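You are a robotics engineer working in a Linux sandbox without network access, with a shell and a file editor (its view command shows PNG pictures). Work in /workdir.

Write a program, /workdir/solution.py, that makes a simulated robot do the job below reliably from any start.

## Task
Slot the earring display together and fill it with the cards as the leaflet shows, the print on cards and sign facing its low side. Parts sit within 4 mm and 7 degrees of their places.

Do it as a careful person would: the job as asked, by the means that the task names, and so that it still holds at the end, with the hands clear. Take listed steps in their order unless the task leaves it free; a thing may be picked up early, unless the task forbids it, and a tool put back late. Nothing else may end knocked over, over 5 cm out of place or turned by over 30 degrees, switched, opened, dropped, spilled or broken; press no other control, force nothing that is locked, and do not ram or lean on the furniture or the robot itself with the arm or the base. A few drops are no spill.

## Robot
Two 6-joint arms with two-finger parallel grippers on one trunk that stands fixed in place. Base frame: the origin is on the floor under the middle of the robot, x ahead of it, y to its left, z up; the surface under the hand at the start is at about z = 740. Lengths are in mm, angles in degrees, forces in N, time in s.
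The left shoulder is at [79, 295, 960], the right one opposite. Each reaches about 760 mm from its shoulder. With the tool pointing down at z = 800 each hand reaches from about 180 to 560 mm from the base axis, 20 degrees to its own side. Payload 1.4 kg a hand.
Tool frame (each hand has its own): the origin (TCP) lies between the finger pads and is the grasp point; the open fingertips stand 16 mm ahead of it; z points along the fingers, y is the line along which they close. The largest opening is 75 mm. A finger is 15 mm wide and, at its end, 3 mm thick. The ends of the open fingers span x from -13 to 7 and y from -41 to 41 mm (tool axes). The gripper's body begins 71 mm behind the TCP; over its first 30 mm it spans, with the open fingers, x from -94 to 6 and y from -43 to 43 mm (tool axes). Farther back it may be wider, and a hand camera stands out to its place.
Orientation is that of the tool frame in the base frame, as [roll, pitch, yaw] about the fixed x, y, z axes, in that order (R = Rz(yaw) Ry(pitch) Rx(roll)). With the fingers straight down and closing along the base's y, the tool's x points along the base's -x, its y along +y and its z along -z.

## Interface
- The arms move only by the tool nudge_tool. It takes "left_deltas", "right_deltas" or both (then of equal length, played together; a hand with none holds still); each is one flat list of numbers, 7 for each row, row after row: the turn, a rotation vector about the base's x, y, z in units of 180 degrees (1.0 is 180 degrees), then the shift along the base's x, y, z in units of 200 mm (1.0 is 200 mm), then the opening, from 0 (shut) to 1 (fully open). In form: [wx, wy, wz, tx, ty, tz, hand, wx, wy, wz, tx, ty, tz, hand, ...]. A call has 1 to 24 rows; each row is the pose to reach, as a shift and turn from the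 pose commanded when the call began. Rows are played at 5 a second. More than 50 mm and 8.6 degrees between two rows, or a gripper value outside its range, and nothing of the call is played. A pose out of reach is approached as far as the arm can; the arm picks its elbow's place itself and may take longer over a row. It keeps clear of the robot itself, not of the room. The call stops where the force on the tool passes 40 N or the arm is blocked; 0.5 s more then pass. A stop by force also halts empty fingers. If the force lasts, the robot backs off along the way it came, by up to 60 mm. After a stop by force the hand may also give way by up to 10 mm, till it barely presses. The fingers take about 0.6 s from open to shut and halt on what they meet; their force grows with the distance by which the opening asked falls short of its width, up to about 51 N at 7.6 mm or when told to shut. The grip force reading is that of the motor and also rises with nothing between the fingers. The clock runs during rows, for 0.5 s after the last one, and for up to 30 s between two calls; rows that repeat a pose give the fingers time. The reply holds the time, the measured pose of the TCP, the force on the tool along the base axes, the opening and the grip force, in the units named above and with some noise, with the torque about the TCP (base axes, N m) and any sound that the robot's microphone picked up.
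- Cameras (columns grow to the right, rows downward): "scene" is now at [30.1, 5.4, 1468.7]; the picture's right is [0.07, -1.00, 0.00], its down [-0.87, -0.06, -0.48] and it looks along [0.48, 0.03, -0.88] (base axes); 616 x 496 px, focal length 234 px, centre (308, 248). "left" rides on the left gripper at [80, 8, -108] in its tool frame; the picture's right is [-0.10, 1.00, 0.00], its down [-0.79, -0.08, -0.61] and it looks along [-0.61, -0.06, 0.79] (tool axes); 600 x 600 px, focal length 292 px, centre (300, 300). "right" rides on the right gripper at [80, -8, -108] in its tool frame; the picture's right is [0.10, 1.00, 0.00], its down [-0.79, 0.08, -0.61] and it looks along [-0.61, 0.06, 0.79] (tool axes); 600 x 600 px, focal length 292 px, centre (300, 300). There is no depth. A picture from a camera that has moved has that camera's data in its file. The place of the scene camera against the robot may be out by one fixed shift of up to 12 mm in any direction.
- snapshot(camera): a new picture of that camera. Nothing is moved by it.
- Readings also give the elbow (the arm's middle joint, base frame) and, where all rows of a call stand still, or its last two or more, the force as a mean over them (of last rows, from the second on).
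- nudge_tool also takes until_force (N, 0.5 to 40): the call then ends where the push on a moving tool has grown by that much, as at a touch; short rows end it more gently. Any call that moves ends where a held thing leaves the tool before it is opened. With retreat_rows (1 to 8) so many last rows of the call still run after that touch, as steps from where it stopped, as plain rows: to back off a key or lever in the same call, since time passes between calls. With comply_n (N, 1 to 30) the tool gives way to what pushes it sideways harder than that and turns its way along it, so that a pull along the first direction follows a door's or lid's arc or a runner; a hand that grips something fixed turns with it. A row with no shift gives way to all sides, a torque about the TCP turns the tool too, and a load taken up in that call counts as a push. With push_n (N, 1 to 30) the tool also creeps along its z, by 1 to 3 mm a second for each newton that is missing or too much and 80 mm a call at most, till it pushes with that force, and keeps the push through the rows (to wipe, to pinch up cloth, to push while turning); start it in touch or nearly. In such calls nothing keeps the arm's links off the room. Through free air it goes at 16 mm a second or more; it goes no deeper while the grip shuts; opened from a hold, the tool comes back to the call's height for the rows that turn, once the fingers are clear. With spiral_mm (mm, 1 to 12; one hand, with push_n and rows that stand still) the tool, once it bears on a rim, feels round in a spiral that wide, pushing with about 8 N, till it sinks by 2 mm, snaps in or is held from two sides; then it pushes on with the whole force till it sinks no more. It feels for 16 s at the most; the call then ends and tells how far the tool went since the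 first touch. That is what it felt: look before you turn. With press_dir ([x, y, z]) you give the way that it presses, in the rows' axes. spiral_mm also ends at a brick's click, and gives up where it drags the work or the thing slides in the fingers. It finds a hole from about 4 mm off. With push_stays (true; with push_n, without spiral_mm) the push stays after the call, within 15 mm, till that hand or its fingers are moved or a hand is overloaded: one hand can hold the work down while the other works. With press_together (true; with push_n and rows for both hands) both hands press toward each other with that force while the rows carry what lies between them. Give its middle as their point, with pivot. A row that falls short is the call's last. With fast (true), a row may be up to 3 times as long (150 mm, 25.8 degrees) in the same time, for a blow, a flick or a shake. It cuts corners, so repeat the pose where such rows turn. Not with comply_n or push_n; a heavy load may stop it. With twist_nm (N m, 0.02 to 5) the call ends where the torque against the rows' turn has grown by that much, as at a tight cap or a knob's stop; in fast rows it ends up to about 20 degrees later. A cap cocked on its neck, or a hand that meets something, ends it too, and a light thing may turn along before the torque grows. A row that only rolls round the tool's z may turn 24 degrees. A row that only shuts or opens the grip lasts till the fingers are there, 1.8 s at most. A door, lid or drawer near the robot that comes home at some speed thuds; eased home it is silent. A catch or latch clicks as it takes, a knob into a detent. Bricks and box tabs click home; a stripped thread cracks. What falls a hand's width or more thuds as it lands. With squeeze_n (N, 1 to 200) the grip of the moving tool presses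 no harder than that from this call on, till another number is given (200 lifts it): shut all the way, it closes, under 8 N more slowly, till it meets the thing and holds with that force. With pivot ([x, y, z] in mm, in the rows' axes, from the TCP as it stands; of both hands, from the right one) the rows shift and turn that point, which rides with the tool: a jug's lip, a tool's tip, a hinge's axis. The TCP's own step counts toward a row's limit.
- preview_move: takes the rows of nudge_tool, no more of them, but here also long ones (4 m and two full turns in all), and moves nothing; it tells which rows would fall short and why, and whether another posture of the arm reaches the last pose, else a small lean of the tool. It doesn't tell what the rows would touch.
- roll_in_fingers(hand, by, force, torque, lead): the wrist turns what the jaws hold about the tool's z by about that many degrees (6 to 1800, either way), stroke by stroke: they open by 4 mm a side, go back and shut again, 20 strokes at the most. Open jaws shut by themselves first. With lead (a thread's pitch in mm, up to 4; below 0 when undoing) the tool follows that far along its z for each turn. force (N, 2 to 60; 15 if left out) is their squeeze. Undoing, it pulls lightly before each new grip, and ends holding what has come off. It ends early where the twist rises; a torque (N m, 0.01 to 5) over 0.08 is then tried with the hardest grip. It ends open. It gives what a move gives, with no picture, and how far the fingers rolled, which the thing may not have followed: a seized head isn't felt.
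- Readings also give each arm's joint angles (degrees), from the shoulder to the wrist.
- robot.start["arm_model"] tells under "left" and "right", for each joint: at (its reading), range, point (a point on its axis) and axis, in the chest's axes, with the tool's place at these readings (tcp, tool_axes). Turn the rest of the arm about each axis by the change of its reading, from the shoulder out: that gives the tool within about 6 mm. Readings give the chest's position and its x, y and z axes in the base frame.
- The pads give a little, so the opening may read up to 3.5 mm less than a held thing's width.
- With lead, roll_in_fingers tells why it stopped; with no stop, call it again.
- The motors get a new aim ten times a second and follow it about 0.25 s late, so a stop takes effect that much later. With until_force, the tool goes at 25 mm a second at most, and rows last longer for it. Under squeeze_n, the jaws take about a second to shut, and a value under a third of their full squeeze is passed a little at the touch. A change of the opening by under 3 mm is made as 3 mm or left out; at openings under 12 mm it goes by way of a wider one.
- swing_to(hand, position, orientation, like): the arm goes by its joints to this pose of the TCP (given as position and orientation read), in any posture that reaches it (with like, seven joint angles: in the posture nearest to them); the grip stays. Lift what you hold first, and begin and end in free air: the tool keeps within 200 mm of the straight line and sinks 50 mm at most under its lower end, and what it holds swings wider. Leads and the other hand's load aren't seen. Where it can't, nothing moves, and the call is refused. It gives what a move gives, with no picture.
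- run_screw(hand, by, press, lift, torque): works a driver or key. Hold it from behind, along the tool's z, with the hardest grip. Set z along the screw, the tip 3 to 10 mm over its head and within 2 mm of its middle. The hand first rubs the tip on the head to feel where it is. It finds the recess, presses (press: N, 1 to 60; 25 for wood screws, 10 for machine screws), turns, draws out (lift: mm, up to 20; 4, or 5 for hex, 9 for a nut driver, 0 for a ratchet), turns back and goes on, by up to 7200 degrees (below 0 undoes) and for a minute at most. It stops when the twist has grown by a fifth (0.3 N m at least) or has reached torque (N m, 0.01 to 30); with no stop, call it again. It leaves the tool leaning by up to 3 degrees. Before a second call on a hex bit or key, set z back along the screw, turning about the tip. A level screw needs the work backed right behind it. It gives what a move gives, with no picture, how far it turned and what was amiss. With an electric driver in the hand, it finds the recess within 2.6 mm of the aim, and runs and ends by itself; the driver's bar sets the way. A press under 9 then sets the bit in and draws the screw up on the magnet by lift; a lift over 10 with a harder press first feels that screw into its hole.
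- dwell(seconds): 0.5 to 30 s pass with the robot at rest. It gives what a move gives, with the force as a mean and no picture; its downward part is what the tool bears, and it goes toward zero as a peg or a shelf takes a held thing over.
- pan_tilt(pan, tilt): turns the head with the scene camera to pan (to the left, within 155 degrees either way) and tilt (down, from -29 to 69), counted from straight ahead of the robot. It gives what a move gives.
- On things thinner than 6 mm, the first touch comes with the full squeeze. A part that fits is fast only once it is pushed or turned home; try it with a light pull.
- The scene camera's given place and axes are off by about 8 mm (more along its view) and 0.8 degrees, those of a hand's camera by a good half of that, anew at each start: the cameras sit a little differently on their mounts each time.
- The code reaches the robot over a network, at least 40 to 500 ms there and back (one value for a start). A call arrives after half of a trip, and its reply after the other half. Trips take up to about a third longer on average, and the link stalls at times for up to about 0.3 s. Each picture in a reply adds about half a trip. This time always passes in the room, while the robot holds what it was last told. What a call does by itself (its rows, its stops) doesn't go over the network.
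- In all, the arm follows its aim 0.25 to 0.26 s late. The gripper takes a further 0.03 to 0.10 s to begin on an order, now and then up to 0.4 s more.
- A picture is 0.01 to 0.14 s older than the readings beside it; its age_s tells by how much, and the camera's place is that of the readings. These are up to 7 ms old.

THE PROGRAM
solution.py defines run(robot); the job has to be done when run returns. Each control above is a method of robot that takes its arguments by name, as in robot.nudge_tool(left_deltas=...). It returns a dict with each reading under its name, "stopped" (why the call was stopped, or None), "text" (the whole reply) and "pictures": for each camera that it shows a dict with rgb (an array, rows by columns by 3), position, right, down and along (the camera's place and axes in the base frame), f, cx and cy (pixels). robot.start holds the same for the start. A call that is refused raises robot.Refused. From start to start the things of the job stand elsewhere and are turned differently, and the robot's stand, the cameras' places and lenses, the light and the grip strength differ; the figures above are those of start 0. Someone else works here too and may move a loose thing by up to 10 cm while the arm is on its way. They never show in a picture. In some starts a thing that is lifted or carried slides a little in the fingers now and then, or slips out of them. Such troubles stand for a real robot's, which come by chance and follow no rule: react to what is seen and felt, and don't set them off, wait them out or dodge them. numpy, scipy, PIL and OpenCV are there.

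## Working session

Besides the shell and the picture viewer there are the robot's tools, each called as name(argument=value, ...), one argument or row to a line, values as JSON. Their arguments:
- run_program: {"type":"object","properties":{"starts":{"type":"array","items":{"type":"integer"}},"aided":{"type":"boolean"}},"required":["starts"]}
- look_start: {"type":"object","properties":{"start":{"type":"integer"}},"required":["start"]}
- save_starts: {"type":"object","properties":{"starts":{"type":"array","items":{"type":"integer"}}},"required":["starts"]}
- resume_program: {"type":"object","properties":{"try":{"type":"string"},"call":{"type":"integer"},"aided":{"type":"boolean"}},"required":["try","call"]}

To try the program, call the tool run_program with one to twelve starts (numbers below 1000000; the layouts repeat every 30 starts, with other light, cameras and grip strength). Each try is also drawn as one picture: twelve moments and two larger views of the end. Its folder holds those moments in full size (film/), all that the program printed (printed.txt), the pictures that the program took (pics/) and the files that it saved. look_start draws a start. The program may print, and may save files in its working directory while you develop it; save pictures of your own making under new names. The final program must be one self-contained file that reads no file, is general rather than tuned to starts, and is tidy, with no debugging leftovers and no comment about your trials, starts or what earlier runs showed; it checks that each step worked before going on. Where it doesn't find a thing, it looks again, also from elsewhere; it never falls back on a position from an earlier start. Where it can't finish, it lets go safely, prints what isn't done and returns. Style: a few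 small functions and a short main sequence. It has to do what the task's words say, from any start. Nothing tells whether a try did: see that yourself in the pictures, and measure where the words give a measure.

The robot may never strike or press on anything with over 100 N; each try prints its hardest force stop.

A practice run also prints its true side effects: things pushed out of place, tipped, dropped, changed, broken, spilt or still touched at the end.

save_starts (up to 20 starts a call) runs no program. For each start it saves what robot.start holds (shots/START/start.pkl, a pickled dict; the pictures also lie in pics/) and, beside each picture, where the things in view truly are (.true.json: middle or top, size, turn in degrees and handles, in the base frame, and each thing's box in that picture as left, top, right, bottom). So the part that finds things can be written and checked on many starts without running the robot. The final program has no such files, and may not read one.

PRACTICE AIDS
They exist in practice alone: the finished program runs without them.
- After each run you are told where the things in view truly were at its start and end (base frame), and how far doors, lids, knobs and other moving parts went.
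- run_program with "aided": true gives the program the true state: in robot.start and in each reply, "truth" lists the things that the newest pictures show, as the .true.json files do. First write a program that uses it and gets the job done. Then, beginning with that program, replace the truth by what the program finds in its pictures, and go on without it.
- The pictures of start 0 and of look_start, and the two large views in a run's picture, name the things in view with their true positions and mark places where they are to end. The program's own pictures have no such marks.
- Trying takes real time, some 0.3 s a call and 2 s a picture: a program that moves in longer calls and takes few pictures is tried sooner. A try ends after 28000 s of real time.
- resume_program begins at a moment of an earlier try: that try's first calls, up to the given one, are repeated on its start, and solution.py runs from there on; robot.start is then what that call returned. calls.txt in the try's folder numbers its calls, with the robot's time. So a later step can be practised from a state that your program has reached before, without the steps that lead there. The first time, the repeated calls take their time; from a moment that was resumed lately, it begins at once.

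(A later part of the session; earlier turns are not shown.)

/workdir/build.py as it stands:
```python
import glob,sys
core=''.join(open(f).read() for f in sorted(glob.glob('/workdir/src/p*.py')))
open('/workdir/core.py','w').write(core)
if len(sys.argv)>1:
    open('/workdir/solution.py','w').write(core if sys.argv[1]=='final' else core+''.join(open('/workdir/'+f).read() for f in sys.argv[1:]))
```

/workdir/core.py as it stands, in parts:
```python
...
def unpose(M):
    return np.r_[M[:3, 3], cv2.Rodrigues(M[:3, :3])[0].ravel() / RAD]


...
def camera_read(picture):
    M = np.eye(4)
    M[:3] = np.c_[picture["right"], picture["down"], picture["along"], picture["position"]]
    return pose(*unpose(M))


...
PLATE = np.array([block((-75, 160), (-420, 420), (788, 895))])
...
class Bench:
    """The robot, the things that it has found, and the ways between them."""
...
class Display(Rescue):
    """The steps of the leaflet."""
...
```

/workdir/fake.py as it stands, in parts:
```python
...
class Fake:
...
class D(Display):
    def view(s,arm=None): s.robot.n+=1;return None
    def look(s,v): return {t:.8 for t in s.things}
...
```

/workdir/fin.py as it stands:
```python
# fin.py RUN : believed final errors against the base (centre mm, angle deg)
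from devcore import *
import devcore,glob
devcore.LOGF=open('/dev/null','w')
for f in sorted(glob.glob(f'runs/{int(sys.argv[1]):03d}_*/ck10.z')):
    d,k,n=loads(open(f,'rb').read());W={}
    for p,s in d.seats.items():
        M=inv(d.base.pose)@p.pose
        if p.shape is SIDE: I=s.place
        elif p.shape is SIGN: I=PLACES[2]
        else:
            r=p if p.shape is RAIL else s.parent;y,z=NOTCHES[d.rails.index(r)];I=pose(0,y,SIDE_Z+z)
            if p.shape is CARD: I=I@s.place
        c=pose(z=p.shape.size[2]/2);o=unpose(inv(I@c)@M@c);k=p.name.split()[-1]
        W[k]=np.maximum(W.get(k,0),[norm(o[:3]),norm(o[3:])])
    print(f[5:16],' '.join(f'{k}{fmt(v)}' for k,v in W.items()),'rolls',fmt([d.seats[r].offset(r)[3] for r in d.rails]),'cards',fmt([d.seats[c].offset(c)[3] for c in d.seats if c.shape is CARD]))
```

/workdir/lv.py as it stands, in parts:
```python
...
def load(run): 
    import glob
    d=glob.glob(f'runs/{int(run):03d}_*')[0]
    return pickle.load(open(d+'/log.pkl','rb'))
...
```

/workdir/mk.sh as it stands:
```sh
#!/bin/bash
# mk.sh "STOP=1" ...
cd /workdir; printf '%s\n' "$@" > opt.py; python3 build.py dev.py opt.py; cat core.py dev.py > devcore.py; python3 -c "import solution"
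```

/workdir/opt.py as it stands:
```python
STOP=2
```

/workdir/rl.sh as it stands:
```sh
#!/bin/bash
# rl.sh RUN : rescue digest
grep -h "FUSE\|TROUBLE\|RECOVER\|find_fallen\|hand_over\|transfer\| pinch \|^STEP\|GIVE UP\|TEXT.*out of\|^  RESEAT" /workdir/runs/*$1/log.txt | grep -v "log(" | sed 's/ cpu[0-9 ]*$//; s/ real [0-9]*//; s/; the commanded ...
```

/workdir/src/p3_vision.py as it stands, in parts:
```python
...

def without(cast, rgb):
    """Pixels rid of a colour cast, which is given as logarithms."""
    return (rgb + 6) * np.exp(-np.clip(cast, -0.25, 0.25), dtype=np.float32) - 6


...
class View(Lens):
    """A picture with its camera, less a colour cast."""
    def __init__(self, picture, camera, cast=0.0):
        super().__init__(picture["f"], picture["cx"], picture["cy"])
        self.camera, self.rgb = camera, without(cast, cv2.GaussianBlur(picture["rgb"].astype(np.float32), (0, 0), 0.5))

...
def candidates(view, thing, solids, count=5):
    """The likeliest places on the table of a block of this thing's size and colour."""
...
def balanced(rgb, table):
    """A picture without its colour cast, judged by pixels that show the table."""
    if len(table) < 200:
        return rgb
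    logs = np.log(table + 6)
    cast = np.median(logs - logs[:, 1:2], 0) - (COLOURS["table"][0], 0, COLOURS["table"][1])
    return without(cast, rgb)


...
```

```bash
cd /workdir && sed -i 's/def without(cast, rgb)/def uncast(rgb, cast)/; s/without(cast, cv2.GaussianBlur(picture\["rgb"\].astype(np.float32), (0, 0), 0.5))/uncast(cv2.GaussianBlur(picture["rgb"].astype(np.float32), (0, 0), 0.5), cast)/; s/return without(cast, rgb)/return uncast(rgb, cast)/' src/p3_vision.py && sed -i 's/^    def view(s,arm=None): s.robot.n+=1;return None/&\n    def chart(s): pass/' fake.py && grep -n "uncast" src/p3_vision.py && python3 build.py && cat core.py dev.py > devcore.py && cat > cast2.py <<'E'
from fake import *
import json
from PIL import Image
R = np.load('v/cast.npy'); E = []
for row in R:
    s = int(row[0]); t0 = time.time(); b = Bench(Fake(pickle.load(open(f'shots/{s}/start.pkl', 'rb'))))
    c = np.array([b.casts[n][::2] for n in ('scene', 'left', 'right')])
    A = row[1:].reshape(3, 4, 2)
    E.append(np.c_[A[:, 2] - c, A[:, 3] - c, c + (-.08, -.12) - A[:, 0]])
    if s in (139, 527, 552, 508, 558, 18, 6): print(s, c.ravel(), f'{time.time()-t0:.1f}s')
E = np.array(E); print('balanced rail, base; cast - first estimate'); print(np.nanmean(E, 0)); print(np.nanstd(E, 0)); print(np.nanmax(abs(E - np.nanmedian(E, 0)), 0), R[np.nanargmax(abs(E[..., 4:]).max((1, 2))), 0])
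d = Display(Fake(pickle.load(open('shots/139/start.pkl', 'rb')))); p = json.load(open('keep139/006_scene.json')); p['rgb'] = np.array(Image.open('keep139/006_scene.png').convert('RGB'))
d.head.local = camera_read(p)
for cast in (0.0, d.casts['scene']):
    v = View(p, d.head, cast)
    print([(t.name[:4], [(round(float(sc), 2), unpose(M)[:2].round().tolist()) for sc, M in candidates(v, t, PLATE, 3)]) for t in (d.holder, d.rails[0])])
E
OMP_NUM_THREADS=1 python3 cast2.py
```

```text
25:def uncast(rgb, cast):
43:        self.camera, self.rgb = camera, uncast(cv2.GaussianBlur(picture["rgb"].astype(np.float32), (0, 0), 0.5), cast)
286:    return uncast(rgb, cast)
6 [ 0.03 -0.02  0.08 -0.07  0.06 -0.06] 0.3s
18 [ 0.01 -0.05  0.1  -0.1   0.02 -0.06] 0.2s
139 [ 0.15 -0.14  0.03 -0.06  0.07 -0.09] 0.2s
508 [-0.07  0.07 -0.06  0.05 -0.08  0.08] 0.2s
527 [ 0.13 -0.12  0.01  0.    0.01 -0.04] 0.2s
552 [ 0.12 -0.07  0.03 -0.02  0.01 -0.02] 0.2s
558 [-0.02  0.03 -0.03  0.04 -0.16  0.12] 0.2s
balanced rail, base; cast - first estimate
[[ 0.23 -0.36  0.27 -0.2  -0.   -0.  ]
 [ 0.24 -0.37  0.29 -0.23 -0.01 -0.  ]
 [ 0.25 -0.38  0.29 -0.22 -0.01 -0.  ]]
[[0.04 0.06 0.03 0.03 0.01 0.  ]
 [0.03 0.04 0.02 0.03 0.02 0.  ]
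 [0.02 0.03 0.02 0.03 0.02 0.  ]]
[[0.1  0.15 0.09 0.07 0.03 0.02]
 [0.08 0.13 0.04 0.05 0.09 0.01]
 [0.08 0.08 0.05 0.04 0.11 0.01]] 558.0
[('card', [(1.11, [459.0, -372.0]), (1.01, [576.0, 201.0]), (0.89, [441.0, 579.0])]), ('rail', [(1.55, [357.0, -150.0]), (1.41, [333.0, 171.0]), (1.29, [354.0, -126.0])])]
[('card', [(1.34, [555.0, 174.0]), (1.19, [462.0, -372.0]), (0.83, [441.0, 579.0])]), ('rail', [(1.63, [354.0, -150.0]), (1.57, [333.0, 168.0]), (1.56, [414.0, 222.0])])]
```

```bash
cd /workdir && rm -rf runs/044_*/pics runs/044_*/look*.z && ./mk.sh STOP=99 && (OMP_NUM_THREADS=1 timeout 300 python3 fake.py 139 2>&1 | tail -2); ./mk.sh STOP=99 'SLIP={CARD:.1,SIDE:.15,RAIL:.12,SIGN:.3}' STIR=.15 && cp -r src src_045
```

```text
139 site[414.2 -93.9 -93.2] t1142 cpu45 hauls1 aside1 cards12 drawn[-21.7 -3.7] minJ3 [63, 63, 66, 67] []
```

run_program(
  starts=[139,527,552,558,508,502,144,145,146,147,148,149],
)

```text
start 139: the program ran to its end; ended at 3145 s after 1873 calls; force stops 0; side effects: none; picture: runs/048_start139/film.png
truly, at the start (base frame, mm): display base middle [527.0, -130.0, 751.0], turned -147.0 degrees; stepped side middle [474.0, -380.0, 834.0], turned -91.0 degrees; stepped side middle [473.0, -432.0, 834.0], turned -91.0 degrees; slotted rail middle [315.0, 166.0, 749.0], turned 97.0 degrees; slotted rail middle [341.0, -155.0, 749.0], turned -85.0 degrees; slotted rail middle [400.0, 219.0, 749.0], turned 90.0 degrees; green earring card middle [543.0, 173.0, 775.0], turned -106.0 degrees; green earring card middle [505.0, 252.0, 775.0], turned -106.0 degrees; green earring card middle [581.0, 94.0, 775.0], turned -106.0 degrees; yellow earring card middle [469.0, 126.0, 775.0], turned -106.0 degrees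; yellow earring card middle [617.0, 221.0, 775.0], turned -106.0 degrees; yellow earring card middle [561.0, 237.0, 775.0], turned -106.0 degrees; red earring card middle [599.0, 157.0, 775.0], turned -106.0 degrees; red earring card middle [525.0, 110.0, 775.0], turned -106.0 degrees; red earring card middle [487.0, 189.0, 775.0], turned -106.0 degrees; blue sign middle [475.0, -328.0, 768.0], turned 179.0 degrees
truly, at the end (base frame, mm): display base middle [410.0, -92.0, 751.0], turned -93.0 degrees; stepped side middle [415.0, 7.0, 836.0], turned -93.0 degrees; stepped side middle [405.0, -191.0, 836.0], turned -93.0 degrees; slotted rail middle [446.0, -94.0, 841.0], turned 87.0 degrees; slotted rail middle [358.0, -89.0, 781.0], turned -93.0 degrees; slotted rail middle [402.0, -92.0, 811.0], turned -93.0 degrees; green earring card middle [354.0, -88.0, 809.0], turned -93.0 degrees; green earring card middle [357.0, -27.0, 809.0], turned -93.0 degrees; green earring card middle [352.0, -150.0, 809.0], turned -93.0 degrees; yellow earring card middle [399.0, -153.0, 839.0], turned -93.0 degrees; yellow earring card middle [403.0, -30.0, 839.0], turned -93.0 degrees; yellow earring card middle [402.0, -91.0, 839.0], turned -93.0 degrees; red earring card middle [443.0, -156.0, 869.0], turned -93.0 degrees; red earring card middle [446.0, -95.0, 869.0], turned -93.0 degrees; red earring card middle [445.0, -32.0, 869.0], turned -93.0 degrees; blue sign middle [472.0, -95.0, 932.0], turned -93.0 degrees
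done t 3145 real 2743 []

start 527: the program ran to its end; ended at 3655 s after 2165 calls; force stops 0; side effects: none; picture: runs/048_start527/film.png
truly, at the start (base frame, mm): display base middle [516.0, -67.0, 751.0], turned 35.0 degrees; stepped side middle [548.0, -300.0, 834.0], turned -92.0 degrees; stepped side middle [546.0, -352.0, 834.0], turned -92.0 degrees; slotted rail middle [289.0, 227.0, 749.0], turned -87.0 degrees; slotted rail middle [290.0, -247.0, 749.0], turned -100.0 degrees; slotted rail middle [344.0, 47.0, 749.0], turned -89.0 degrees; green earring card middle [522.0, 235.0, 775.0], turned -117.0 degrees; green earring card middle [500.0, 320.0, 775.0], turned -117.0 degrees; green earring card middle [543.0, 149.0, 775.0], turned -117.0 degrees; yellow earring card middle [440.0, 202.0, 775.0], turned -117.0 degrees; yellow earring card middle [604.0, 267.0, 775.0], turned -117.0 degrees; yellow earring card middle [552.0, 293.0, 775.0], turned -117.0 degrees; red earring card middle [573.0, 208.0, 775.0], turned -117.0 degrees; red earring card middle [491.0, 176.0, 775.0], turned -117.0 degrees; red earring card middle [470.0, 261.0, 775.0], turned -117.0 degrees; blue sign middle [550.0, -248.0, 768.0], turned 178.0 degrees
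truly, at the end (base frame, mm): display base middle [378.0, -53.0, 751.0], turned 62.0 degrees; stepped side middle [424.0, 35.0, 836.0], turned -118.0 degrees; stepped side middle [332.0, -140.0, 836.0], turned -118.0 degrees; slotted rail middle [371.0, -49.0, 811.0], turned -118.0 degrees; slotted rail middle [410.0, -69.0, 841.0], turned -118.0 degrees; slotted rail middle [332.0, -28.0, 781.0], turned 62.0 degrees; green earring card middle [358.0, 27.0, 809.0], turned -118.0 degrees; green earring card middle [328.0, -27.0, 809.0], turned -118.0 degrees; green earring card middle [301.0, -82.0, 809.0], turned -118.0 degrees; yellow earring card middle [340.0, -102.0, 839.0], turned -118.0 degrees; yellow earring card middle [396.0, 9.0, 839.0], turned -118.0 degrees; yellow earring card middle [367.0, -46.0, 839.0], turned -118.0 degrees; red earring card middle [437.0, -13.0, 869.0], turned -118.0 degrees; red earring card middle [408.0, -68.0, 869.0], turned -118.0 degrees; red earring card middle [377.0, -122.0, 869.0], turned -118.0 degrees; blue sign middle [433.0, -81.0, 932.0], turned -118.0 degrees
done t 3654 real 4213 []

start 552: the program ran to its end; ended at 1879 s after 1143 calls; force stops 0; side effects: none; picture: runs/048_start552/film.png
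truly, at the start (base frame, mm): display base middle [594.0, 80.0, 751.0], turned 169.0 degrees; stepped side middle [603.0, -145.0, 834.0], turned -83.0 degrees; stepped side middle [609.0, -196.0, 834.0], turned -83.0 degrees; slotted rail middle [336.0, 295.0, 749.0], turned -93.0 degrees; slotted rail middle [406.0, -186.0, 749.0], turned 88.0 degrees; slotted rail middle [390.0, 141.0, 749.0], turned -85.0 degrees; green earring card middle [511.0, 320.0, 775.0], turned -97.0 degrees; green earring card middle [461.0, 392.0, 775.0], turned -97.0 degrees; green earring card middle [560.0, 247.0, 775.0], turned -97.0 degrees; yellow earring card middle [445.0, 261.0, 775.0], turned -97.0 degrees; yellow earring card middle [576.0, 378.0, 775.0], turned -97.0 degrees; yellow earring card middle [519.0, 385.0, 775.0], turned -97.0 degrees; red earring card middle [568.0, 312.0, 775.0], turned -97.0 degrees; red earring card middle [503.0, 254.0, 775.0], turned -97.0 degrees; red earring card middle [453.0, 327.0, 775.0], turned -97.0 degrees; blue sign middle [597.0, -93.0, 768.0], turned -173.0 degrees
truly, at the end (base frame, mm): display base middle [397.0, -8.0, 751.0], turned -104.0 degrees; stepped side middle [422.0, 90.0, 836.0], turned -104.0 degrees; stepped side middle [373.0, -105.0, 836.0], turned -104.0 degrees; slotted rail middle [347.0, 4.0, 781.0], turned 76.0 degrees; slotted rail middle [432.0, -17.0, 841.0], turned 76.0 degrees; slotted rail middle [390.0, -6.0, 811.0], turned 76.0 degrees; green earring card middle [328.0, -55.0, 809.0], turned -104.0 degrees; green earring card middle [358.0, 65.0, 809.0], turned -104.0 degrees; green earring card middle [343.0, 6.0, 809.0], turned -104.0 degrees; yellow earring card middle [372.0, -65.0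, 839.0], turned -104.0 degrees; yellow earring card middle [402.0, 55.0, 839.0], turned -104.0 degrees; yellow earring card middle [389.0, -6.0, 839.0], turned -104.0 degrees; red earring card middle [445.0, 45.0, 869.0], turned -104.0 degrees; red earring card middle [414.0, -75.0, 869.0], turned -104.0 degrees; red earring card middle [429.0, -15.0, 869.0], turned -104.0 degrees; blue sign middle [458.0, -21.0, 932.0], turned -104.0 degrees
done t 1878 real 1880 []

start 558: the program ran to its end; ended at 2228 s after 1387 calls; force stops 0; side effects: none; picture: runs/048_start558/film.png
truly, at the start (base frame, mm): display base middle [505.0, -94.0, 751.0], turned 76.0 degrees; stepped side middle [424.0, -374.0, 834.0], turned -89.0 degrees; stepped side middle [425.0, -426.0, 834.0], turned -89.0 degrees; slotted rail middle [303.0, 130.0, 749.0], turned -91.0 degrees; slotted rail middle [311.0, -138.0, 749.0], turned -97.0 degrees; slotted rail middle [363.0, 120.0, 749.0], turned 95.0 degrees; green earring card middle [489.0, 183.0, 775.0], turned -83.0 degrees; green earring card middle [423.0, 242.0, 775.0], turned -83.0 degrees; green earring card middle [555.0, 125.0, 775.0], turned -83.0 degrees; yellow earring card middle [440.0, 111.0, 775.0], turned -83.0 degrees; yellow earring card middle [538.0, 256.0, 775.0], turned -83.0 degrees; yellow earring card middle [481.0, 249.0, 775.0], turned -83.0 degrees; red earring card middle [547.0, 190.0, 775.0], turned -83.0 degrees; red earring card middle [497.0, 118.0, 775.0], turned -83.0 degrees; red earring card middle [431.0, 176.0, 775.0], turned -83.0 degrees; blue sign middle [424.0, -322.0, 768.0], turned -179.0 degrees
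truly, at the end (base frame, mm): display base middle [404.0, -98.0, 751.0], turned 78.0 degrees; stepped side middle [425.0, 0.0, 836.0], turned -102.0 degrees; stepped side middle [384.0, -196.0, 836.0], turned -102.0 degrees; slotted rail middle [440.0, -104.0, 842.0], turned -102.0 degrees; slotted rail middle [397.0, -96.0, 811.0], turned -102.0 degrees; slotted rail middle [353.0, -87.0, 781.0], turned 78.0 degrees; green earring card middle [362.0, -25.0, 809.0], turned -102.0 degrees; green earring card middle [337.0, -147.0, 809.0], turned -102.0 degrees; green earring card middle [351.0, -87.0, 809.0], turned -102.0 degrees; yellow earring card middle [384.0, -156.0, 839.0], turned -102.0 degrees; yellow earring card middle [406.0, -34.0, 839.0], turned -102.0 degrees; yellow earring card middle [393.0, -95.0, 839.0], turned -102.0 degrees; red earring card middle [423.0, -164.0, 870.0], turned -102.0 degrees; red earring card middle [449.0, -43.0, 869.0], turned -102.0 degrees; red earring card middle [436.0, -103.0, 869.0], turned -102.0 degrees; blue sign middle [465.0, -110.0, 932.0], turned -102.0 degrees
done t 2228 real 2223 []

start 508: the program ran to its end; ended at 526 s after 257 calls; force stops 0; side effects: none; picture: runs/048_start508/film.png
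truly, at the start (base frame, mm): display base middle [475.0, 14.0, 751.0], turned -96.0 degrees; stepped side middle [489.0, -213.0, 834.0], turned -89.0 degrees; stepped side middle [490.0, -265.0, 834.0], turned -89.0 degrees; slotted rail middle [342.0, 126.0, 749.0], turned -90.0 degrees; slotted rail middle [289.0, 26.0, 749.0], turned -91.0 degrees; slotted rail middle [285.0, 338.0, 749.0], turned 85.0 degrees; green earring card middle [566.0, 296.0, 775.0], turned -73.0 degrees; green earring card middle [491.0, 342.0, 775.0], turned -73.0 degrees; green earring card middle [641.0, 250.0, 775.0], turned -73.0 degrees; yellow earring card middle [530.0, 216.0, 775.0], turned -73.0 degrees; yellow earring card middle [602.0, 376.0, 775.0], turned -73.0 degrees; yellow earring card middle [547.0, 359.0, 775.0], turned -73.0 degrees; red earring card middle [622.0, 313.0, 775.0], turned -73.0 degrees; red earring card middle [586.0, 233.0, 775.0], turned -73.0 degrees; red earring card middle [511.0, 279.0, 775.0], turned -73.0 degrees; blue sign middle [488.0, -161.0, 768.0], turned -179.0 degrees
truly, at the end (base frame, mm): display base middle [475.0, 14.0, 751.0], turned -96.0 degrees; stepped side middle [489.0, -213.0, 834.0], turned -89.0 degrees; stepped side middle [490.0, -265.0, 834.0], turned -89.0 degrees; slotted rail middle [342.0, -115.0, 749.0], turned 91.0 degrees; slotted rail middle [289.0, 26.0, 749.0], turned -91.0 degrees; slotted rail middle [285.0, 338.0, 749.0], turned 85.0 degrees; green earring card middle [566.0, 296.0, 775.0], turned -73.0 degrees; green earring card middle [491.0, 342.0, 775.0], turned -73.0 degrees; green earring card middle [641.0, 250.0, 775.0], turned -73.0 degrees; yellow earring card middle [530.0, 216.0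, 775.0], turned -73.0 degrees; yellow earring card middle [602.0, 376.0, 775.0], turned -73.0 degrees; yellow earring card middle [547.0, 359.0, 775.0], turned -73.0 degrees; red earring card middle [622.0, 313.0, 775.0], turned -73.0 degrees; red earring card middle [586.0, 233.0, 775.0], turned -73.0 degrees; red earring card middle [511.0, 279.0, 775.0], turned -73.0 degrees; blue sign middle [488.0, -161.0, 768.0], turned -179.0 degrees
FAILED in 1 Trouble('there is no place within reach to build the display')

start 502: the simulator could not run this start; take another

start 144: the program ran to its end; ended at 1994 s after 1103 calls; force stops 0; side effects: none; picture: runs/048_start144/film.png
truly, at the start (base frame, mm): display base middle [469.0, 56.0, 751.0], turned -89.0 degrees; stepped side middle [459.0, -227.0, 834.0], turned -79.0 degrees; stepped side middle [468.0, -278.0, 834.0], turned -79.0 degrees; slotted rail middle [292.0, 311.0, 749.0], turned -90.0 degrees; slotted rail middle [588.0, 19.0, 749.0], turned 91.0 degrees; slotted rail middle [348.0, 151.0, 749.0], turned -92.0 degrees; green earring card middle [532.0, 318.0, 775.0], turned -82.0 degrees; green earring card middle [466.0, 376.0, 775.0], turned -82.0 degrees; green earring card middle [598.0, 261.0, 775.0], turned -82.0 degrees; yellow earring card middle [483.0, 245.0, 775.0], turned -82.0 degrees; yellow earring card middle [581.0, 391.0, 775.0], turned -82.0 degrees; yellow earring card middle [523.0, 384.0, 775.0], turned -82.0 degrees; red earring card middle [589.0, 326.0, 775.0], turned -82.0 degrees; red earring card middle [541.0, 253.0, 775.0], turned -82.0 degrees; red earring card middle [474.0, 311.0, 775.0], turned -82.0 degrees; blue sign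 middle [449.0, -176.0, 768.0], turned -169.0 degrees
truly, at the end (base frame, mm): display base middle [367.0, 11.0, 751.0], turned -87.0 degrees; stepped side middle [361.0, 113.0, 836.0], turned -87.0 degrees; stepped side middle [372.0, -87.0, 836.0], turned -87.0 degrees; slotted rail middle [359.0, 11.0, 811.0], turned 93.0 degrees; slotted rail middle [315.0, 9.0, 781.0], turned 93.0 degrees; slotted rail middle [403.0, 14.0, 841.0], turned 93.0 degrees; green earring card middle [308.0, 71.0, 809.0], turned -87.0 degrees; green earring card middle [311.0, 8.0, 809.0], turned -87.0 degrees; green earring card middle [315.0, -53.0, 809.0], turned -87.0 degrees; yellow earring card middle [358.0, -50.0, 839.0], turned -87.0 degrees; yellow earring card middle [351.0, 73.0, 839.0], turned -87.0 degrees; yellow earring card middle [355.0, 12.0, 839.0], turned -87.0 degrees; red earring card middle [406.0, -48.0, 869.0], turned -87.0 degrees; red earring card middle [399.0, 75.0, 869.0], turned -87.0 degrees; red earring card middle [398.0, 14.0, 869.0], turned -87.0 degrees; blue sign middle [429.0, 16.0, 932.0], turned -87.0 degrees
done t 1993 real 2017 []

start 145: the program ran to its end; ended at 2334 s after 1349 calls; force stops 0; side effects: none; picture: runs/048_start145/film.png
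truly, at the start (base frame, mm): display base middle [477.0, -23.0, 751.0], turned -39.0 degrees; stepped side middle [452.0, -281.0, 834.0], turned -96.0 degrees; stepped side middle [447.0, -332.0, 834.0], turned -96.0 degrees; slotted rail middle [258.0, 240.0, 749.0], turned -90.0 degrees; slotted rail middle [243.0, -28.0, 749.0], turned 100.0 degrees; slotted rail middle [308.0, 101.0, 749.0], turned -90.0 degrees; green earring card middle [507.0, 279.0, 775.0], turned -87.0 degrees; green earring card middle [446.0, 342.0, 775.0], turned -87.0 degrees; green earring card middle [568.0, 215.0, 775.0], turned -87.0 degrees; yellow earring card middle [452.0, 210.0, 775.0], turned -87.0 degrees; yellow earring card middle [562.0, 347.0, 775.0], turned -87.0 degrees; yellow earring card middle [504.0, 344.0, 775.0], turned -87.0 degrees; red earring card middle [565.0, 281.0, 775.0], turned -87.0 degrees; red earring card middle [510.0, 213.0, 775.0], turned -87.0 degrees; red earring card middle [449.0, 276.0, 775.0], turned -87.0 degrees; blue sign middle [457.0, -229.0, 768.0], turned 174.0 degrees
truly, at the end (base frame, mm): display base middle [389.0, -30.0, 751.0], turned -82.0 degrees; stepped side middle [375.0, 70.0, 836.0], turned -82.0 degrees; stepped side middle [403.0, -128.0, 836.0], turned -82.0 degrees; slotted rail middle [338.0, -36.0, 781.0], turned -82.0 degrees; slotted rail middle [424.0, -25.0, 841.0], turned 98.0 degrees; slotted rail middle [381.0, -31.0, 811.0], turned 98.0 degrees; green earring card middle [329.0, 26.0, 809.0], turned -82.0 degrees; green earring card middle [333.0, -37.0, 809.0], turned -82.0 degrees; green earring card middle [342.0, -98.0, 809.0], turned -82.0 degrees; yellow earring card middle [385.0, -93.0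, 839.0], turned -82.0 degrees; yellow earring card middle [368.0, 30.0, 839.0], turned -82.0 degrees; yellow earring card middle [379.0, -31.0, 839.0], turned -82.0 degrees; red earring card middle [420.0, -25.0, 869.0], turned -82.0 degrees; red earring card middle [413.0, 36.0, 869.0], turned -82.0 degrees; red earring card middle [430.0, -86.0, 869.0], turned -82.0 degrees; blue sign middle [450.0, -21.0, 932.0], turned -82.0 degrees
done t 2333 real 2316 []

start 146: the program ran to its end; ended at 2323 s after 1379 calls; force stops 0; side effects: none; picture: runs/048_start146/film.png
truly, at the start (base frame, mm): display base middle [523.0, -181.0, 751.0], turned -1.0 degrees; stepped side middle [435.0, -387.0, 834.0], turned -99.0 degrees; stepped side middle [427.0, -438.0, 834.0], turned -99.0 degrees; slotted rail middle [271.0, 106.0, 749.0], turned -79.0 degrees; slotted rail middle [329.0, -166.0, 749.0], turned -116.0 degrees; slotted rail middle [339.0, 102.0, 749.0], turned 87.0 degrees; green earring card middle [501.0, 182.0, 775.0], turned -87.0 degrees; green earring card middle [440.0, 245.0, 775.0], turned -87.0 degrees; green earring card middle [562.0, 119.0, 775.0], turned -87.0 degrees; yellow earring card middle [446.0, 113.0, 775.0], turned -87.0 degrees; yellow earring card middle [555.0, 251.0, 775.0], turned -87.0 degrees; yellow earring card middle [497.0, 248.0, 775.0], turned -87.0 degrees; red earring card middle [559.0, 185.0, 775.0], turned -87.0 degrees; red earring card middle [504.0, 116.0, 775.0], turned -87.0 degrees; red earring card middle [443.0, 179.0, 775.0], turned -87.0 degrees; blue sign middle [443.0, -336.0, 768.0], turned 171.0 degrees
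truly, at the end (base frame, mm): display base middle [396.0, -146.0, 751.0], turned -91.0 degrees; stepped side middle [397.0, -48.0, 836.0], turned -91.0 degrees; stepped side middle [395.0, -246.0, 836.0], turned -91.0 degrees; slotted rail middle [388.0, -146.0, 811.0], turned -91.0 degrees; slotted rail middle [344.0, -145.0, 781.0], turned 89.0 degrees; slotted rail middle [432.0, -147.0, 841.0], turned 89.0 degrees; green earring card middle [340.0, -83.0, 809.0], turned -91.0 degrees; green earring card middle [340.0, -145.0, 809.0], turned -91.0 degrees; green earring card middle [339.0, -207.0, 809.0], turned -91.0 degrees; yellow earring card middle [385.0, -209.0, 839.0], turned -91.0 degrees; yellow earring card middle [384.0, -84.0, 839.0], turned -91.0 degrees; yellow earring card middle [383.0, -146.0, 839.0], turned -91.0 degrees; red earring card middle [428.0, -147.0, 869.0], turned -91.0 degrees; red earring card middle [427.0, -209.0, 869.0], turned -91.0 degrees; red earring card middle [428.0, -85.0, 869.0], turned -91.0 degrees; blue sign middle [457.0, -147.0, 932.0], turned -91.0 degrees
done t 2323 real 2349 []

start 147: the program ran to its end; ended at 2278 s after 1249 calls; force stops 0; side effects: none; picture: runs/048_start147/film.png
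truly, at the start (base frame, mm): display base middle [455.0, -83.0, 751.0], turned 3.0 degrees; stepped side middle [479.0, -269.0, 834.0], turned -88.0 degrees; stepped side middle [481.0, -321.0, 834.0], turned -88.0 degrees; slotted rail middle [571.0, 177.0, 749.0], turned 97.0 degrees; slotted rail middle [222.0, -120.0, 749.0], turned -95.0 degrees; slotted rail middle [274.0, 7.0, 749.0], turned -88.0 degrees; green earring card middle [402.0, 210.0, 775.0], turned -89.0 degrees; green earring card middle [342.0, 275.0, 775.0], turned -89.0 degrees; green earring card middle [462.0, 146.0, 775.0], turned -89.0 degrees; yellow earring card middle [346.0, 143.0, 775.0], turned -89.0 degrees; yellow earring card middle [458.0, 278.0, 775.0], turned -89.0 degrees; yellow earring card middle [400.0, 276.0, 775.0], turned -89.0 degrees; red earring card middle [460.0, 212.0, 775.0], turned -89.0 degrees; red earring card middle [404.0, 144.0, 775.0], turned -89.0 degrees; red earring card middle [344.0, 209.0, 775.0], turned -89.0 degrees; blue sign middle [477.0, -217.0, 768.0], turned -178.0 degrees
truly, at the end (base frame, mm): display base middle [364.0, -43.0, 751.0], turned 77.0 degrees; stepped side middle [386.0, 52.0, 836.0], turned -103.0 degrees; stepped side middle [342.0, -141.0, 836.0], turned -103.0 degrees; slotted rail middle [314.0, -32.0, 781.0], turned -103.0 degrees; slotted rail middle [399.0, -53.0, 841.0], turned -103.0 degrees; slotted rail middle [356.0, -42.0, 811.0], turned -103.0 degrees; green earring card middle [310.0, -31.0, 809.0], turned -103.0 degrees; green earring card middle [323.0, 29.0, 809.0], turned -103.0 degrees; green earring card middle [296.0, -91.0, 809.0], turned -103.0 degrees; yellow earring card middle [339.0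, -101.0, 839.0], turned -103.0 degrees; yellow earring card middle [370.0, 19.0, 839.0], turned -103.0 degrees; yellow earring card middle [352.0, -41.0, 839.0], turned -103.0 degrees; red earring card middle [397.0, -52.0, 869.0], turned -103.0 degrees; red earring card middle [410.0, 9.0, 869.0], turned -103.0 degrees; red earring card middle [382.0, -112.0, 869.0], turned -103.0 degrees; blue sign middle [425.0, -57.0, 932.0], turned -103.0 degrees
done t 2278 real 2245 []

start 148: the program ran to its end; ended at 4616 s after 2134 calls; force stops 0; side effects: none; picture: runs/048_start148/film.png
truly, at the start (base frame, mm): display base middle [475.0, 14.0, 751.0], turned -96.0 degrees; stepped side middle [489.0, -213.0, 834.0], turned -89.0 degrees; stepped side middle [490.0, -265.0, 834.0], turned -89.0 degrees; slotted rail middle [342.0, 126.0, 749.0], turned -90.0 degrees; slotted rail middle [289.0, 26.0, 749.0], turned -91.0 degrees; slotted rail middle [285.0, 338.0, 749.0], turned 85.0 degrees; green earring card middle [566.0, 296.0, 775.0], turned -73.0 degrees; green earring card middle [491.0, 342.0, 775.0], turned -73.0 degrees; green earring card middle [641.0, 250.0, 775.0], turned -73.0 degrees; yellow earring card middle [530.0, 216.0, 775.0], turned -73.0 degrees; yellow earring card middle [602.0, 376.0, 775.0], turned -73.0 degrees; yellow earring card middle [547.0, 359.0, 775.0], turned -73.0 degrees; red earring card middle [622.0, 313.0, 775.0], turned -73.0 degrees; red earring card middle [586.0, 233.0, 775.0], turned -73.0 degrees; red earring card middle [511.0, 279.0, 775.0], turned -73.0 degrees; blue sign middle [488.0, -161.0, 768.0], turned -179.0 degrees
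truly, at the end (base frame, mm): display base middle [381.0, 7.0, 751.0], turned -95.0 degrees; stepped side middle [389.0, 106.0, 836.0], turned -95.0 degrees; stepped side middle [372.0, -92.0, 836.0], turned -95.0 degrees; slotted rail middle [416.0, 4.0, 841.0], turned -95.0 degrees; slotted rail middle [372.0, 7.0, 812.0], turned 85.0 degrees; slotted rail middle [329.0, 11.0, 781.0], turned -95.0 degrees; green earring card middle [334.0, 73.0, 809.0], turned -95.0 degrees; green earring card middle [326.0, 11.0, 809.0], turned -95.0 degrees; green earring card middle [319.0, -50.0, 809.0], turned -95.0 degrees; yellow earring card middle [367.0, 8.0, 839.0], turned -95.0 degrees; yellow earring card middle [409.0, 51.0, 765.0], turned 170.0 degrees; yellow earring card middle [373.0, 70.0, 840.0], turned -95.0 degrees; red earring card middle [411.0, -57.0, 869.0], turned -95.0 degrees; red earring card middle [418.0, 66.0, 869.0], turned -95.0 degrees; red earring card middle [414.0, 5.0, 869.0], turned -95.0 degrees; blue sign middle [488.0, -161.0, 768.0], turned -179.0 degrees
FAILED in 7 Trouble('the yellow card is out of reach')

start 149: the program ran to its end; ended at 2063 s after 1266 calls; force stops 0; side effects: none; picture: runs/048_start149/film.png
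truly, at the start (base frame, mm): display base middle [482.0, 22.0, 751.0], turned -3.0 degrees; stepped side middle [402.0, -210.0, 834.0], turned -76.0 degrees; stepped side middle [415.0, -260.0, 834.0], turned -76.0 degrees; slotted rail middle [565.0, 426.0, 749.0], turned -2.0 degrees; slotted rail middle [234.0, 118.0, 749.0], turned -84.0 degrees; slotted rail middle [329.0, 41.0, 749.0], turned -94.0 degrees; green earring card middle [449.0, 247.0, 775.0], turned -83.0 degrees; green earring card middle [383.0, 306.0, 775.0], turned -83.0 degrees; green earring card middle [514.0, 189.0, 775.0], turned -83.0 degrees; yellow earring card middle [399.0, 175.0, 775.0], turned -83.0 degrees; yellow earring card middle [498.0, 320.0, 775.0], turned -83.0 degrees; yellow earring card middle [441.0, 313.0, 775.0], turned -83.0 degrees; red earring card middle [506.0, 255.0, 775.0], turned -83.0 degrees; red earring card middle [457.0, 182.0, 775.0], turned -83.0 degrees; red earring card middle [391.0, 240.0, 775.0], turned -83.0 degrees; blue sign middle [389.0, -159.0, 768.0], turned -166.0 degrees
truly, at the end (base frame, mm): display base middle [346.0, 9.0, 751.0], turned -63.0 degrees; stepped side middle [303.0, 97.0, 836.0], turned -63.0 degrees; stepped side middle [391.0, -81.0, 836.0], turned -64.0 degrees; slotted rail middle [340.0, 5.0, 811.0], turned -64.0 degrees; slotted rail middle [379.0, 24.0, 841.0], turned -64.0 degrees; slotted rail middle [300.0, -14.0, 781.0], turned -63.0 degrees; green earring card middle [296.0, -16.0, 809.0], turned -63.0 degrees; green earring card middle [326.0, -71.0, 809.0], turned -63.0 degrees; green earring card middle [269.0, 39.0, 809.0], turned -63.0 degrees; yellow earring card middle [364.0, -52.0, 839.0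], turned -64.0 degrees; yellow earring card middle [336.0, 3.0, 839.0], turned -64.0 degrees; yellow earring card middle [308.0, 58.0, 839.0], turned -64.0 degrees; red earring card middle [348.0, 78.0, 869.0], turned -64.0 degrees; red earring card middle [375.0, 23.0, 869.0], turned -64.0 degrees; red earring card middle [403.0, -33.0, 869.0], turned -64.0 degrees; blue sign middle [402.0, 37.0, 932.0], turned -64.0 degrees
done t 2063 real 2135 []
```

```bash
cd /workdir && python3 build.py final; ls runs | tail -30 | tr '\n' ' '; for s in 139 527 552 558 144 145 146 147 149; do echo "== $s $(grep -c FUSE runs/048_start$s/log.txt) fuses, $(grep -c TROUBLE runs/048_start$s/log.txt) troubles, $(grep -c 'FORCED STIR' runs/048_start$s/log.txt) stirs"; done; grep -v " go " runs/048_start508/log.txt | cut -c1-150 | head -70
```

```text
042_start127 042_start128 042_start129 042_start130 042_start131 043_start132 043_start133 043_start134 043_start135 043_start136 043_start137 043_start138 043_start139 043_start140 043_start141 043_start142 043_start143 044_start139 048_start139 048_start144 048_start145 048_start146 048_start147 048_start148 048_start149 048_start502 048_start508 048_start527 048_start552 048_start558 == 139 6 fuses, 17 troubles, 2 stirs
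== 527 2 fuses, 5 troubles, 0 stirs
== 552 1 fuses, 2 troubles, 0 stirs
== 558 5 fuses, 5 troubles, 0 stirs
== 144 1 fuses, 2 troubles, 0 stirs
== 145 4 fuses, 8 troubles, 1 stirs
== 146 0 fuses, 1 troubles, 0 stirs
== 147 2 fuses, 3 troubles, 0 stirs
== 149 1 fuses, 2 troubles, 1 stirs
STEP 0 survey call 0 t 0 real 0 cpu 1
 5 t13 locate base True [482.8 22.5 -96.1]
 5 t13 locate holder of the sides True [497.9 -202.3 1.6]
 5 t13 locate card holder True [577.9 306.3 -72.9]
 5 t13 locate rail True [350.5 133.4 90.1]
 5 t13 locate rail True [298.2 33.6 89.6]
 5 t13 locate rail True [293.4 344.7 85.2]
 8 t24 look left base74 holder80 stand74 side48 side53 sign72
 11 t29 look left base70 stand74 holder83 rail61 side68 side49 sign69
 14 t35 look left base80 holder73 stand53 rail80 rail81 sign57
 17 t40 look left base82 stand73 rail85 rail90 side58 side62 sign64
 23 t59 look right stand75 side58 side56 sign56
 27 t69 look right base85 holder78 stand66 side49 sign57
 30 t74 look right base83 stand75 holder80 side58 side59 sign54
 33 t78 look right base78 holder78 rail75 rail71 rail78 stand71
STEP 1 set_base call 35 t 86.9 real 67 cpu 9
 37 t88 raking ease13.0 [344.9 127.6 89.8] None
 37 t88 raking ease13.0 [292.1 27.6 89.5] None
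 37 t88 raking ease13.0 [287.7 339.2 85.0] None
 37 t88 choose_path [377.4 -1.9 -94.7] n9 rails2 cpu35
 37 t88 raking ease13.0 [344.9 127.6 89.8] None
 37 t88 plan rail left [0.0 0.0 20.0] tilt-0 flip1 lean0
 42 t129 look left base74 stand80 rail81 rail81 rail62 side63 side43 sign67
 45 t132 look left base73 stand82 rail82 rail84 rail67 side59 side44 sign69
 46 t134 hover left n1 [0.9 0.5 -0.9 0.1 -0.0 -0.0]
 48 t136 close_on rail True w17.3 off[0.6 -0.0 0.1 -0.0 -0.1 0.0]
  FUSE rail 74
   STOPPED 51 INJECTED (left hand): left the tool [352.4 114.0 840.0]
  TROUBLE the left arm was stopped: INJECTED (left hand): left the tool
  RECOVER 51 None
 60 t157 look scene base88 holder74 stand73 rail75 rail85 side69 side63 sign0
 62 t158 look scene base88 holder74 stand73 rail75 rail84 side68 side63 sign0
 66 t167 look left base78 stand67 holder89 rail64 side52 side32 sign70
 69 t173 look left base71 stand71 rail69 rail75 side50 side44 sign74
 69 t173 orient mid[340.3 135.4 756.4] x[-1.9 -9.8 -0.0] y[-9.3 1.8 -3.1] z[3.0 -0.6 -9.5] orientedFalse
 73 t186 look right base57 holder76 rail71 rail78
 76 t192 look left base78 stand64 holder88 rail66 side53 side45 sign74
 79 t198 look left base77 stand77 holder86 rail78 side57 side43 sign75
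 79 t198 orient mid[343.3 127.1 750.3] x[-1.8 -9.8 -0.1] y[-9.0 1.7 -4.1] z[4.0 -0.7 -9.1] orientedFalse
 82 t206 look left base69 stand62 holder86 rail68 rail78 side45 side54 sign75
 86 t216 look right base73 holder76 rail72
 86 t216 orient mid[346.7 124.8 748.8] x[-1.8 -9.8 -0.1] y[-0.6 0.0 10.0] z[-9.8 1.8 -0.6] orientedFalse
 89 t223 look left base69 stand68 rail66 rail85 side52 side67 sign77
 89 t223 orient mid[345.5 124.9 749.5] x[-1.9 -9.8 -0.0] y[-9.8 1.9 -0.1] z[0.1 -0.0 -10.0] orientedFalse
 89 t223 find_fallen rail mid[345.5 124.9 749.5] x[-1.9 -9.8 -0.0] y[-9.8 1.9 -0.1] z[0.1 -0.0 -10.0] orientedFalse cpu18
 89 t223 hold rail o32 left [0.0 -0.0 -2.0] tilt180 flip1 lean0 m11.8
 96 t246 look left base69 stand90 rail79 rail69 rail85 side50 side58 sign74
 99 t249 look left base68 stand85 rail82 rail67 rail86 side45 side55 sign73
 100 t251 hover left n1 [1.3 -0.9 -0.7 0.0 0.2 0.1]
 102 t254 pinch rail left True w17.3/18 F[-0.2 0.6 1.2]
 102 t254 close_on rail True w17.3 off[0.7 -0.0 -1.2 -0.0 -0.1 0.0]
 107 t267 look left rail*71
 110 t274 look right base81 stand67 holder78 rail*63 side67 side64 sign53
 110 t274 orient mid[315.0 -116.8 1075.4] x[-4.1 0.5 9.1] y[-4.2 -9.0 -1.4] z[8.1 -4.4 3.9] orientedFalse
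 114 t283 look left base72 stand73 rail82 side65 rail*63 side71 sign55
 117 t289 look right base80 holder73 stand51 rail71 rail66 rail*55 side58 side59 sign49
 117 t289 orient mid[347.5 -99.9 919.6] x[-8.4 -4.6 -2.8] y[2.6 -8.0 5.4] z[-4.8 3.8 7.9] orientedFalse
 121 t299 look left base89 holder79 stand88 rail83 rail78 rail*70 sign95
 125 t309 look right base80 holder73 rail70 rail83 rail*72
 125 t309 orient mid[422.8 110.6 899.8] x[-2.0 -5.6 -8.0] y[-5.6 -6.1 5.6] z[-8.1 5.6 -1.9] orientedFalse
 131 t326 look left base83 stand75 holder78 rail75 side68 rail*79 side59 sign75
 135 t335 look right base81 holder75 rail73 rail*61
 135 t335 orient mid[385.0 35.5 924.3] x[9.6 -2.8 0.8] y[0.2 3.4 9.4] z[-2.9 -9.0 3.3] orientedTrue
 135 t335 transfer left goodTrue [60.0 0.0 20.0] tilt-15 flip0 q[-31.0, 19.0, 88.0, 43.0, -13.0, -12.0] cpu6
 141 t355 look left base83 stand77 side66 rail*82 side51 sign65
 143 t357 look right holder79 base88 rail*75
 146 t360 look left base85 stand77 side67 rail*82 side50 sign68
 148 t361 look right holder78 base88 rail*76
 151 t364 look right holder78 base88 rail*82
 153 t368 hover right n2 [-0.1 -0.7 0.9 0.0 0.1 0.1]
```

```bash
cd /workdir && ./rl.sh 048_start148 150 | head -70; python3 fin.py 048 | cut -c1-90
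```

```text
[0] [1] [2]   FUSE side 319
  TROUBLE the right : INJECTED (right hand): left the tool
R127  146 t352 find_fallen side mid[445.4 -69.2 774.2] x[10.0 -0.8 0.0] y[0.1 2.1 9.8] z[-0.8 -9.7 2.1] orientedTrue
 156 t380 pinch side right True w55.2/56 F[1.7 0.6 2.6]
 164 t400 transfer right goodTrue [25.0 0.0 95.0] tilt39 flip0 q[31.0, 25.0, 101.0, 17.0, 61.0, 36.0]
 188 t458 pinch side left True w5.3/6 F[-0.5 -0.9 1.5]
 192 t472 hand_over side now left
[2] [3]   FUSE rail 117
  TROUBLE the left : INJECTED (left hand): left the tool
R356  374 t782 find_fallen rail mid[387.6 314.3 749.4] x[-5.4 -8.4 -0.1] y[-8.4 5.4 -0.1] z[0.1 0.0 -10.0] orientedFalse
 384 t799 pinch rail left True w17.0/18 F[0.1 -0.4 1.4]
 413 t870 transfer left goodTrue [30.0 0.0 20.0] tilt0 flip0 q[-5.0, 24.0, 88.0, 73.0, -52.0, -94.0]
 435 t926 pinch rail right True w17.5/18 F[-2.1 -1.8 -0.5]
 439 t940 hand_over rail now right
[3] rs rs rs rs [4]   FUSE red card 277
  TROUBLE the left : INJECTED (left hand): left the tool
R738  761 t1522 find_fallen red card mid[492.8 188.1 750.3] x[5.2 -8.0 -3.0] y[0.7 -3.2 9.5] z[-8.5 -5.1 -1.1] orientedFalse
  TROUBLE the red card has fallen where it cannot be gripped
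R768  788 t1593 find_fallen red card mid[496.8 181.2 744.6] x[3.0 -9.5 -0.3] y[0.1 -0.2 10.0] z[-9.5 -3.0 0.0] orientedFalse
 798 t1613 pinch red card left True w57.5/58 F[-0.2 0.4 2.5]
 807 t1643 transfer left goodFalse [-22.8 0.0 8.2] tilt115 flip0 q[-25.0, 17.0, 107.0, 38.0, -29.0, -92.0]
 826 t1679 pinch red card right True w0.7/1.5 F[-1.0 -1.5 0.8]
 830 t1692 hand_over red card now right
 837 t1707 transfer right goodTrue [0.0 0.0 59.0] tilt30 flip0 q[57.0, 8.0, 104.0, 24.0, -5.0, -32.0]
 858 t1748 pinch red card left True w0.7/1.5 F[0.3 0.4 0.8]
 862 t1763 hand_over red card now left
[4] rs rs [5]   FUSE yellow card 26
  TROUBLE the left : INJECTED (left hand): left the tool
R1111   TROUBLE no way to look at the yellow card
 1141 t2243 find_fallen yellow card mid[553.0 393.9 774.7] x[-2.8 9.6 0.1] y[9.6 2.8 0.3] z[0.3 0.1 -10.0] orientedFalse
 1151 t2261 pinch yellow card left True w0.7/1.5 F[-2.0 -1.0 0.9]
  TROUBLE the yellow card cannot be made out
R1189  1215 t2415 transfer left goodFalse [-25.4 0.0 -4.4] tilt135 flip1 q[-36.0, -31.0, 150.0, -16.0, -19.0, 54.0]
 1235 t2456 pinch yellow card right True w0.5/1.5 F[-0.9 -0.8 0.8]
 1239 t2472 hand_over yellow card now right
  TROUBLE the yellow card has slipped out
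R1240   TROUBLE the yellow card has fallen out of sight
R1280  1308 t2664 find_fallen yellow card mid[409.1 49.0 763.9] x[-9.8 1.9 0.0] y[-0.0 -0.2 -10.0] z[-1.9 -9.8 0.2] orientedTrue
  TROUBLE the yellow card is out of reach
R1308  1335 t2750 find_fallen yellow card mid[409.2 49.5 762.8] x[-9.8 1.8 0.0] y[-0.0 0.0 -10.0] z[-1.8 -9.8 0.0] orientedFalse
  TROUBLE the yellow card is out of reach
R1335  1361 t2834 find_fallen yellow card mid[408.6 49.8 763.1] x[-9.8 1.8 0.4] y[-0.4 -0.2 -10.0] z[-1.8 -9.8 0.3] orientedTrue
  TROUBLE the yellow card is out of reach
R1361 [5]   FUSE yellow card 231
  TROUBLE the left : INJECTED (left hand): left the tool
R1385  1404 t2939 find_fallen yellow card mid[362.1 394.1 745.1] x[9.0 4.4 -0.0] y[-0.0 0.1 10.0] z[4.4 -9.0 0.1] orientedFalse
 1415 t2962 pinch yellow card left True w41.9/42 F[0.7 0.5 1.4]
 1424 t2988 transfer left goodTrue [0.0 0.0 59.0] tilt-20 flip1 q[-29.0, 42.0, 67.0, 73.0, -46.0, -44.0]
 1444 t3027 pinch yellow card right True w0.7/1.5 F[-0.5 -0.2 1.1]
 1448 t3041 hand_over yellow card now right
[5] [6]   TROUBLE a card is missing
R1759  1791 t3612 find_fallen yellow card mid[410.2 48.7 761.8] x[-9.8 1.9 0.4] y[-0.4 -0.0 -10.0] z[-1.9 -9.8 0.1] orientedTrue
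  TROUBLE the yellow card is out of reach
R1791  1818 t3692 find_fallen yellow card mid[409.8 49.9 763.2] x[-9.9 1.7 -0.1] y[0.1 -0.2 -10.0] z[-1.7 -9.9 0.2] orientedTrue
  TROUBLE the yellow card is out of reach
R1818   TROUBLE the yellow card has fallen out of sight
R1859  1893 t3907 find_fallen yellow card mid[408.7 49.4 766.8] x[-9.9 1.5 -0.4] y[0.5 0.6 -10.0] z[-1.5 -9.9 -0.6] orientedTrue
  TROUBLE the yellow card is out of reach
R1893  1923 t3997 find_fallen yellow card mid[409.3 49.0 764.3] x[-9.9 1.7 0.1] y[-0.1 0.2 -10.0] z[-1.7 -9.9 -0.2] orientedFalse
  TROUBLE the yellow card is out of reach
R1923  1946 t4068 find_fallen yellow card mid[409.8 49.1 763.0] x[-9.8 1.7 0.1] y[-0.1 -0.2 -10.0] z[-1.7 -9.8 0.2] orientedFalse
  TROUBLE the yellow card is out of reach
R1946   TROUBLE the yellow card has fallen out of sight
R1984   TROUBLE the yellow card has fallen out of sight
R2024   TROUBLE the yellow card has fallen out of sight
R2064  2099 t4494 find_fallen yellow card mid[410.0 48.6 764.8] x[-9.8 1.7 -0.3] y[0.4 0.1 -10.0] z[-1.7 -9.8 -0.2] orientedTrue
  TROUBLE the yellow card is out of reach
R2099  2126 t4577 find_fallen yellow card mid[410.1 48.8 763.1] x[-9.8 1.8 -0.1] y[0.1 -0.0 -10.0] z[-1.8 -9.8 0.0] orientedTrue
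  TROUBLE the yellow card is out of reach
GIVE UP
048_start13 side[2.3 1.3] rail[0.8 0.7] card[2.1 5.0] sign[0.9 1.2] rolls [0.7 0.0 -0.1] c
048_start14 side[2.4 1.7] rail[1.1 0.5] card[2.5 4.7] sign[1.6 0.9] rolls [0.3 0.5 0.1] ca
048_start14 side[1.2 0.8] rail[0.8 0.3] card[2.6 4.6] sign[0.7 0.5] rolls [0.3 0.2 0.0] ca
048_start14 side[2.1 1.4] rail[1.4 0.7] card[2.4 5.2] sign[1.8 2.1] rolls [0.3 0.7 0.2] ca
048_start14 side[2.8 2.0] rail[1.9 0.2] card[2.5 5.0] sign[0.9 0.1] rolls [0.1 0.1 -0.0] c
048_start14 side[2.0 1.0] rail[0.9 0.3] card[2.5 4.8] sign[0.6 0.4] rolls [0.1 0.3 0.1] ca
048_start52 side[1.2 0.7] rail[1.0 0.7] card[3.0 5.2] sign[1.3 0.9] rolls [0.5 0.7 0.0] ca
048_start55 side[1.1 0.9] rail[0.9 0.3] card[2.2 4.6] sign[1.9 0.6] rolls [0.3 0.3 0.0] ca
048_start55 side[1.4 1.0] rail[0.6 0.7] card[2.3 5.2] sign[0.7 0.1] rolls [0.3 -0.6 0.2] c
```

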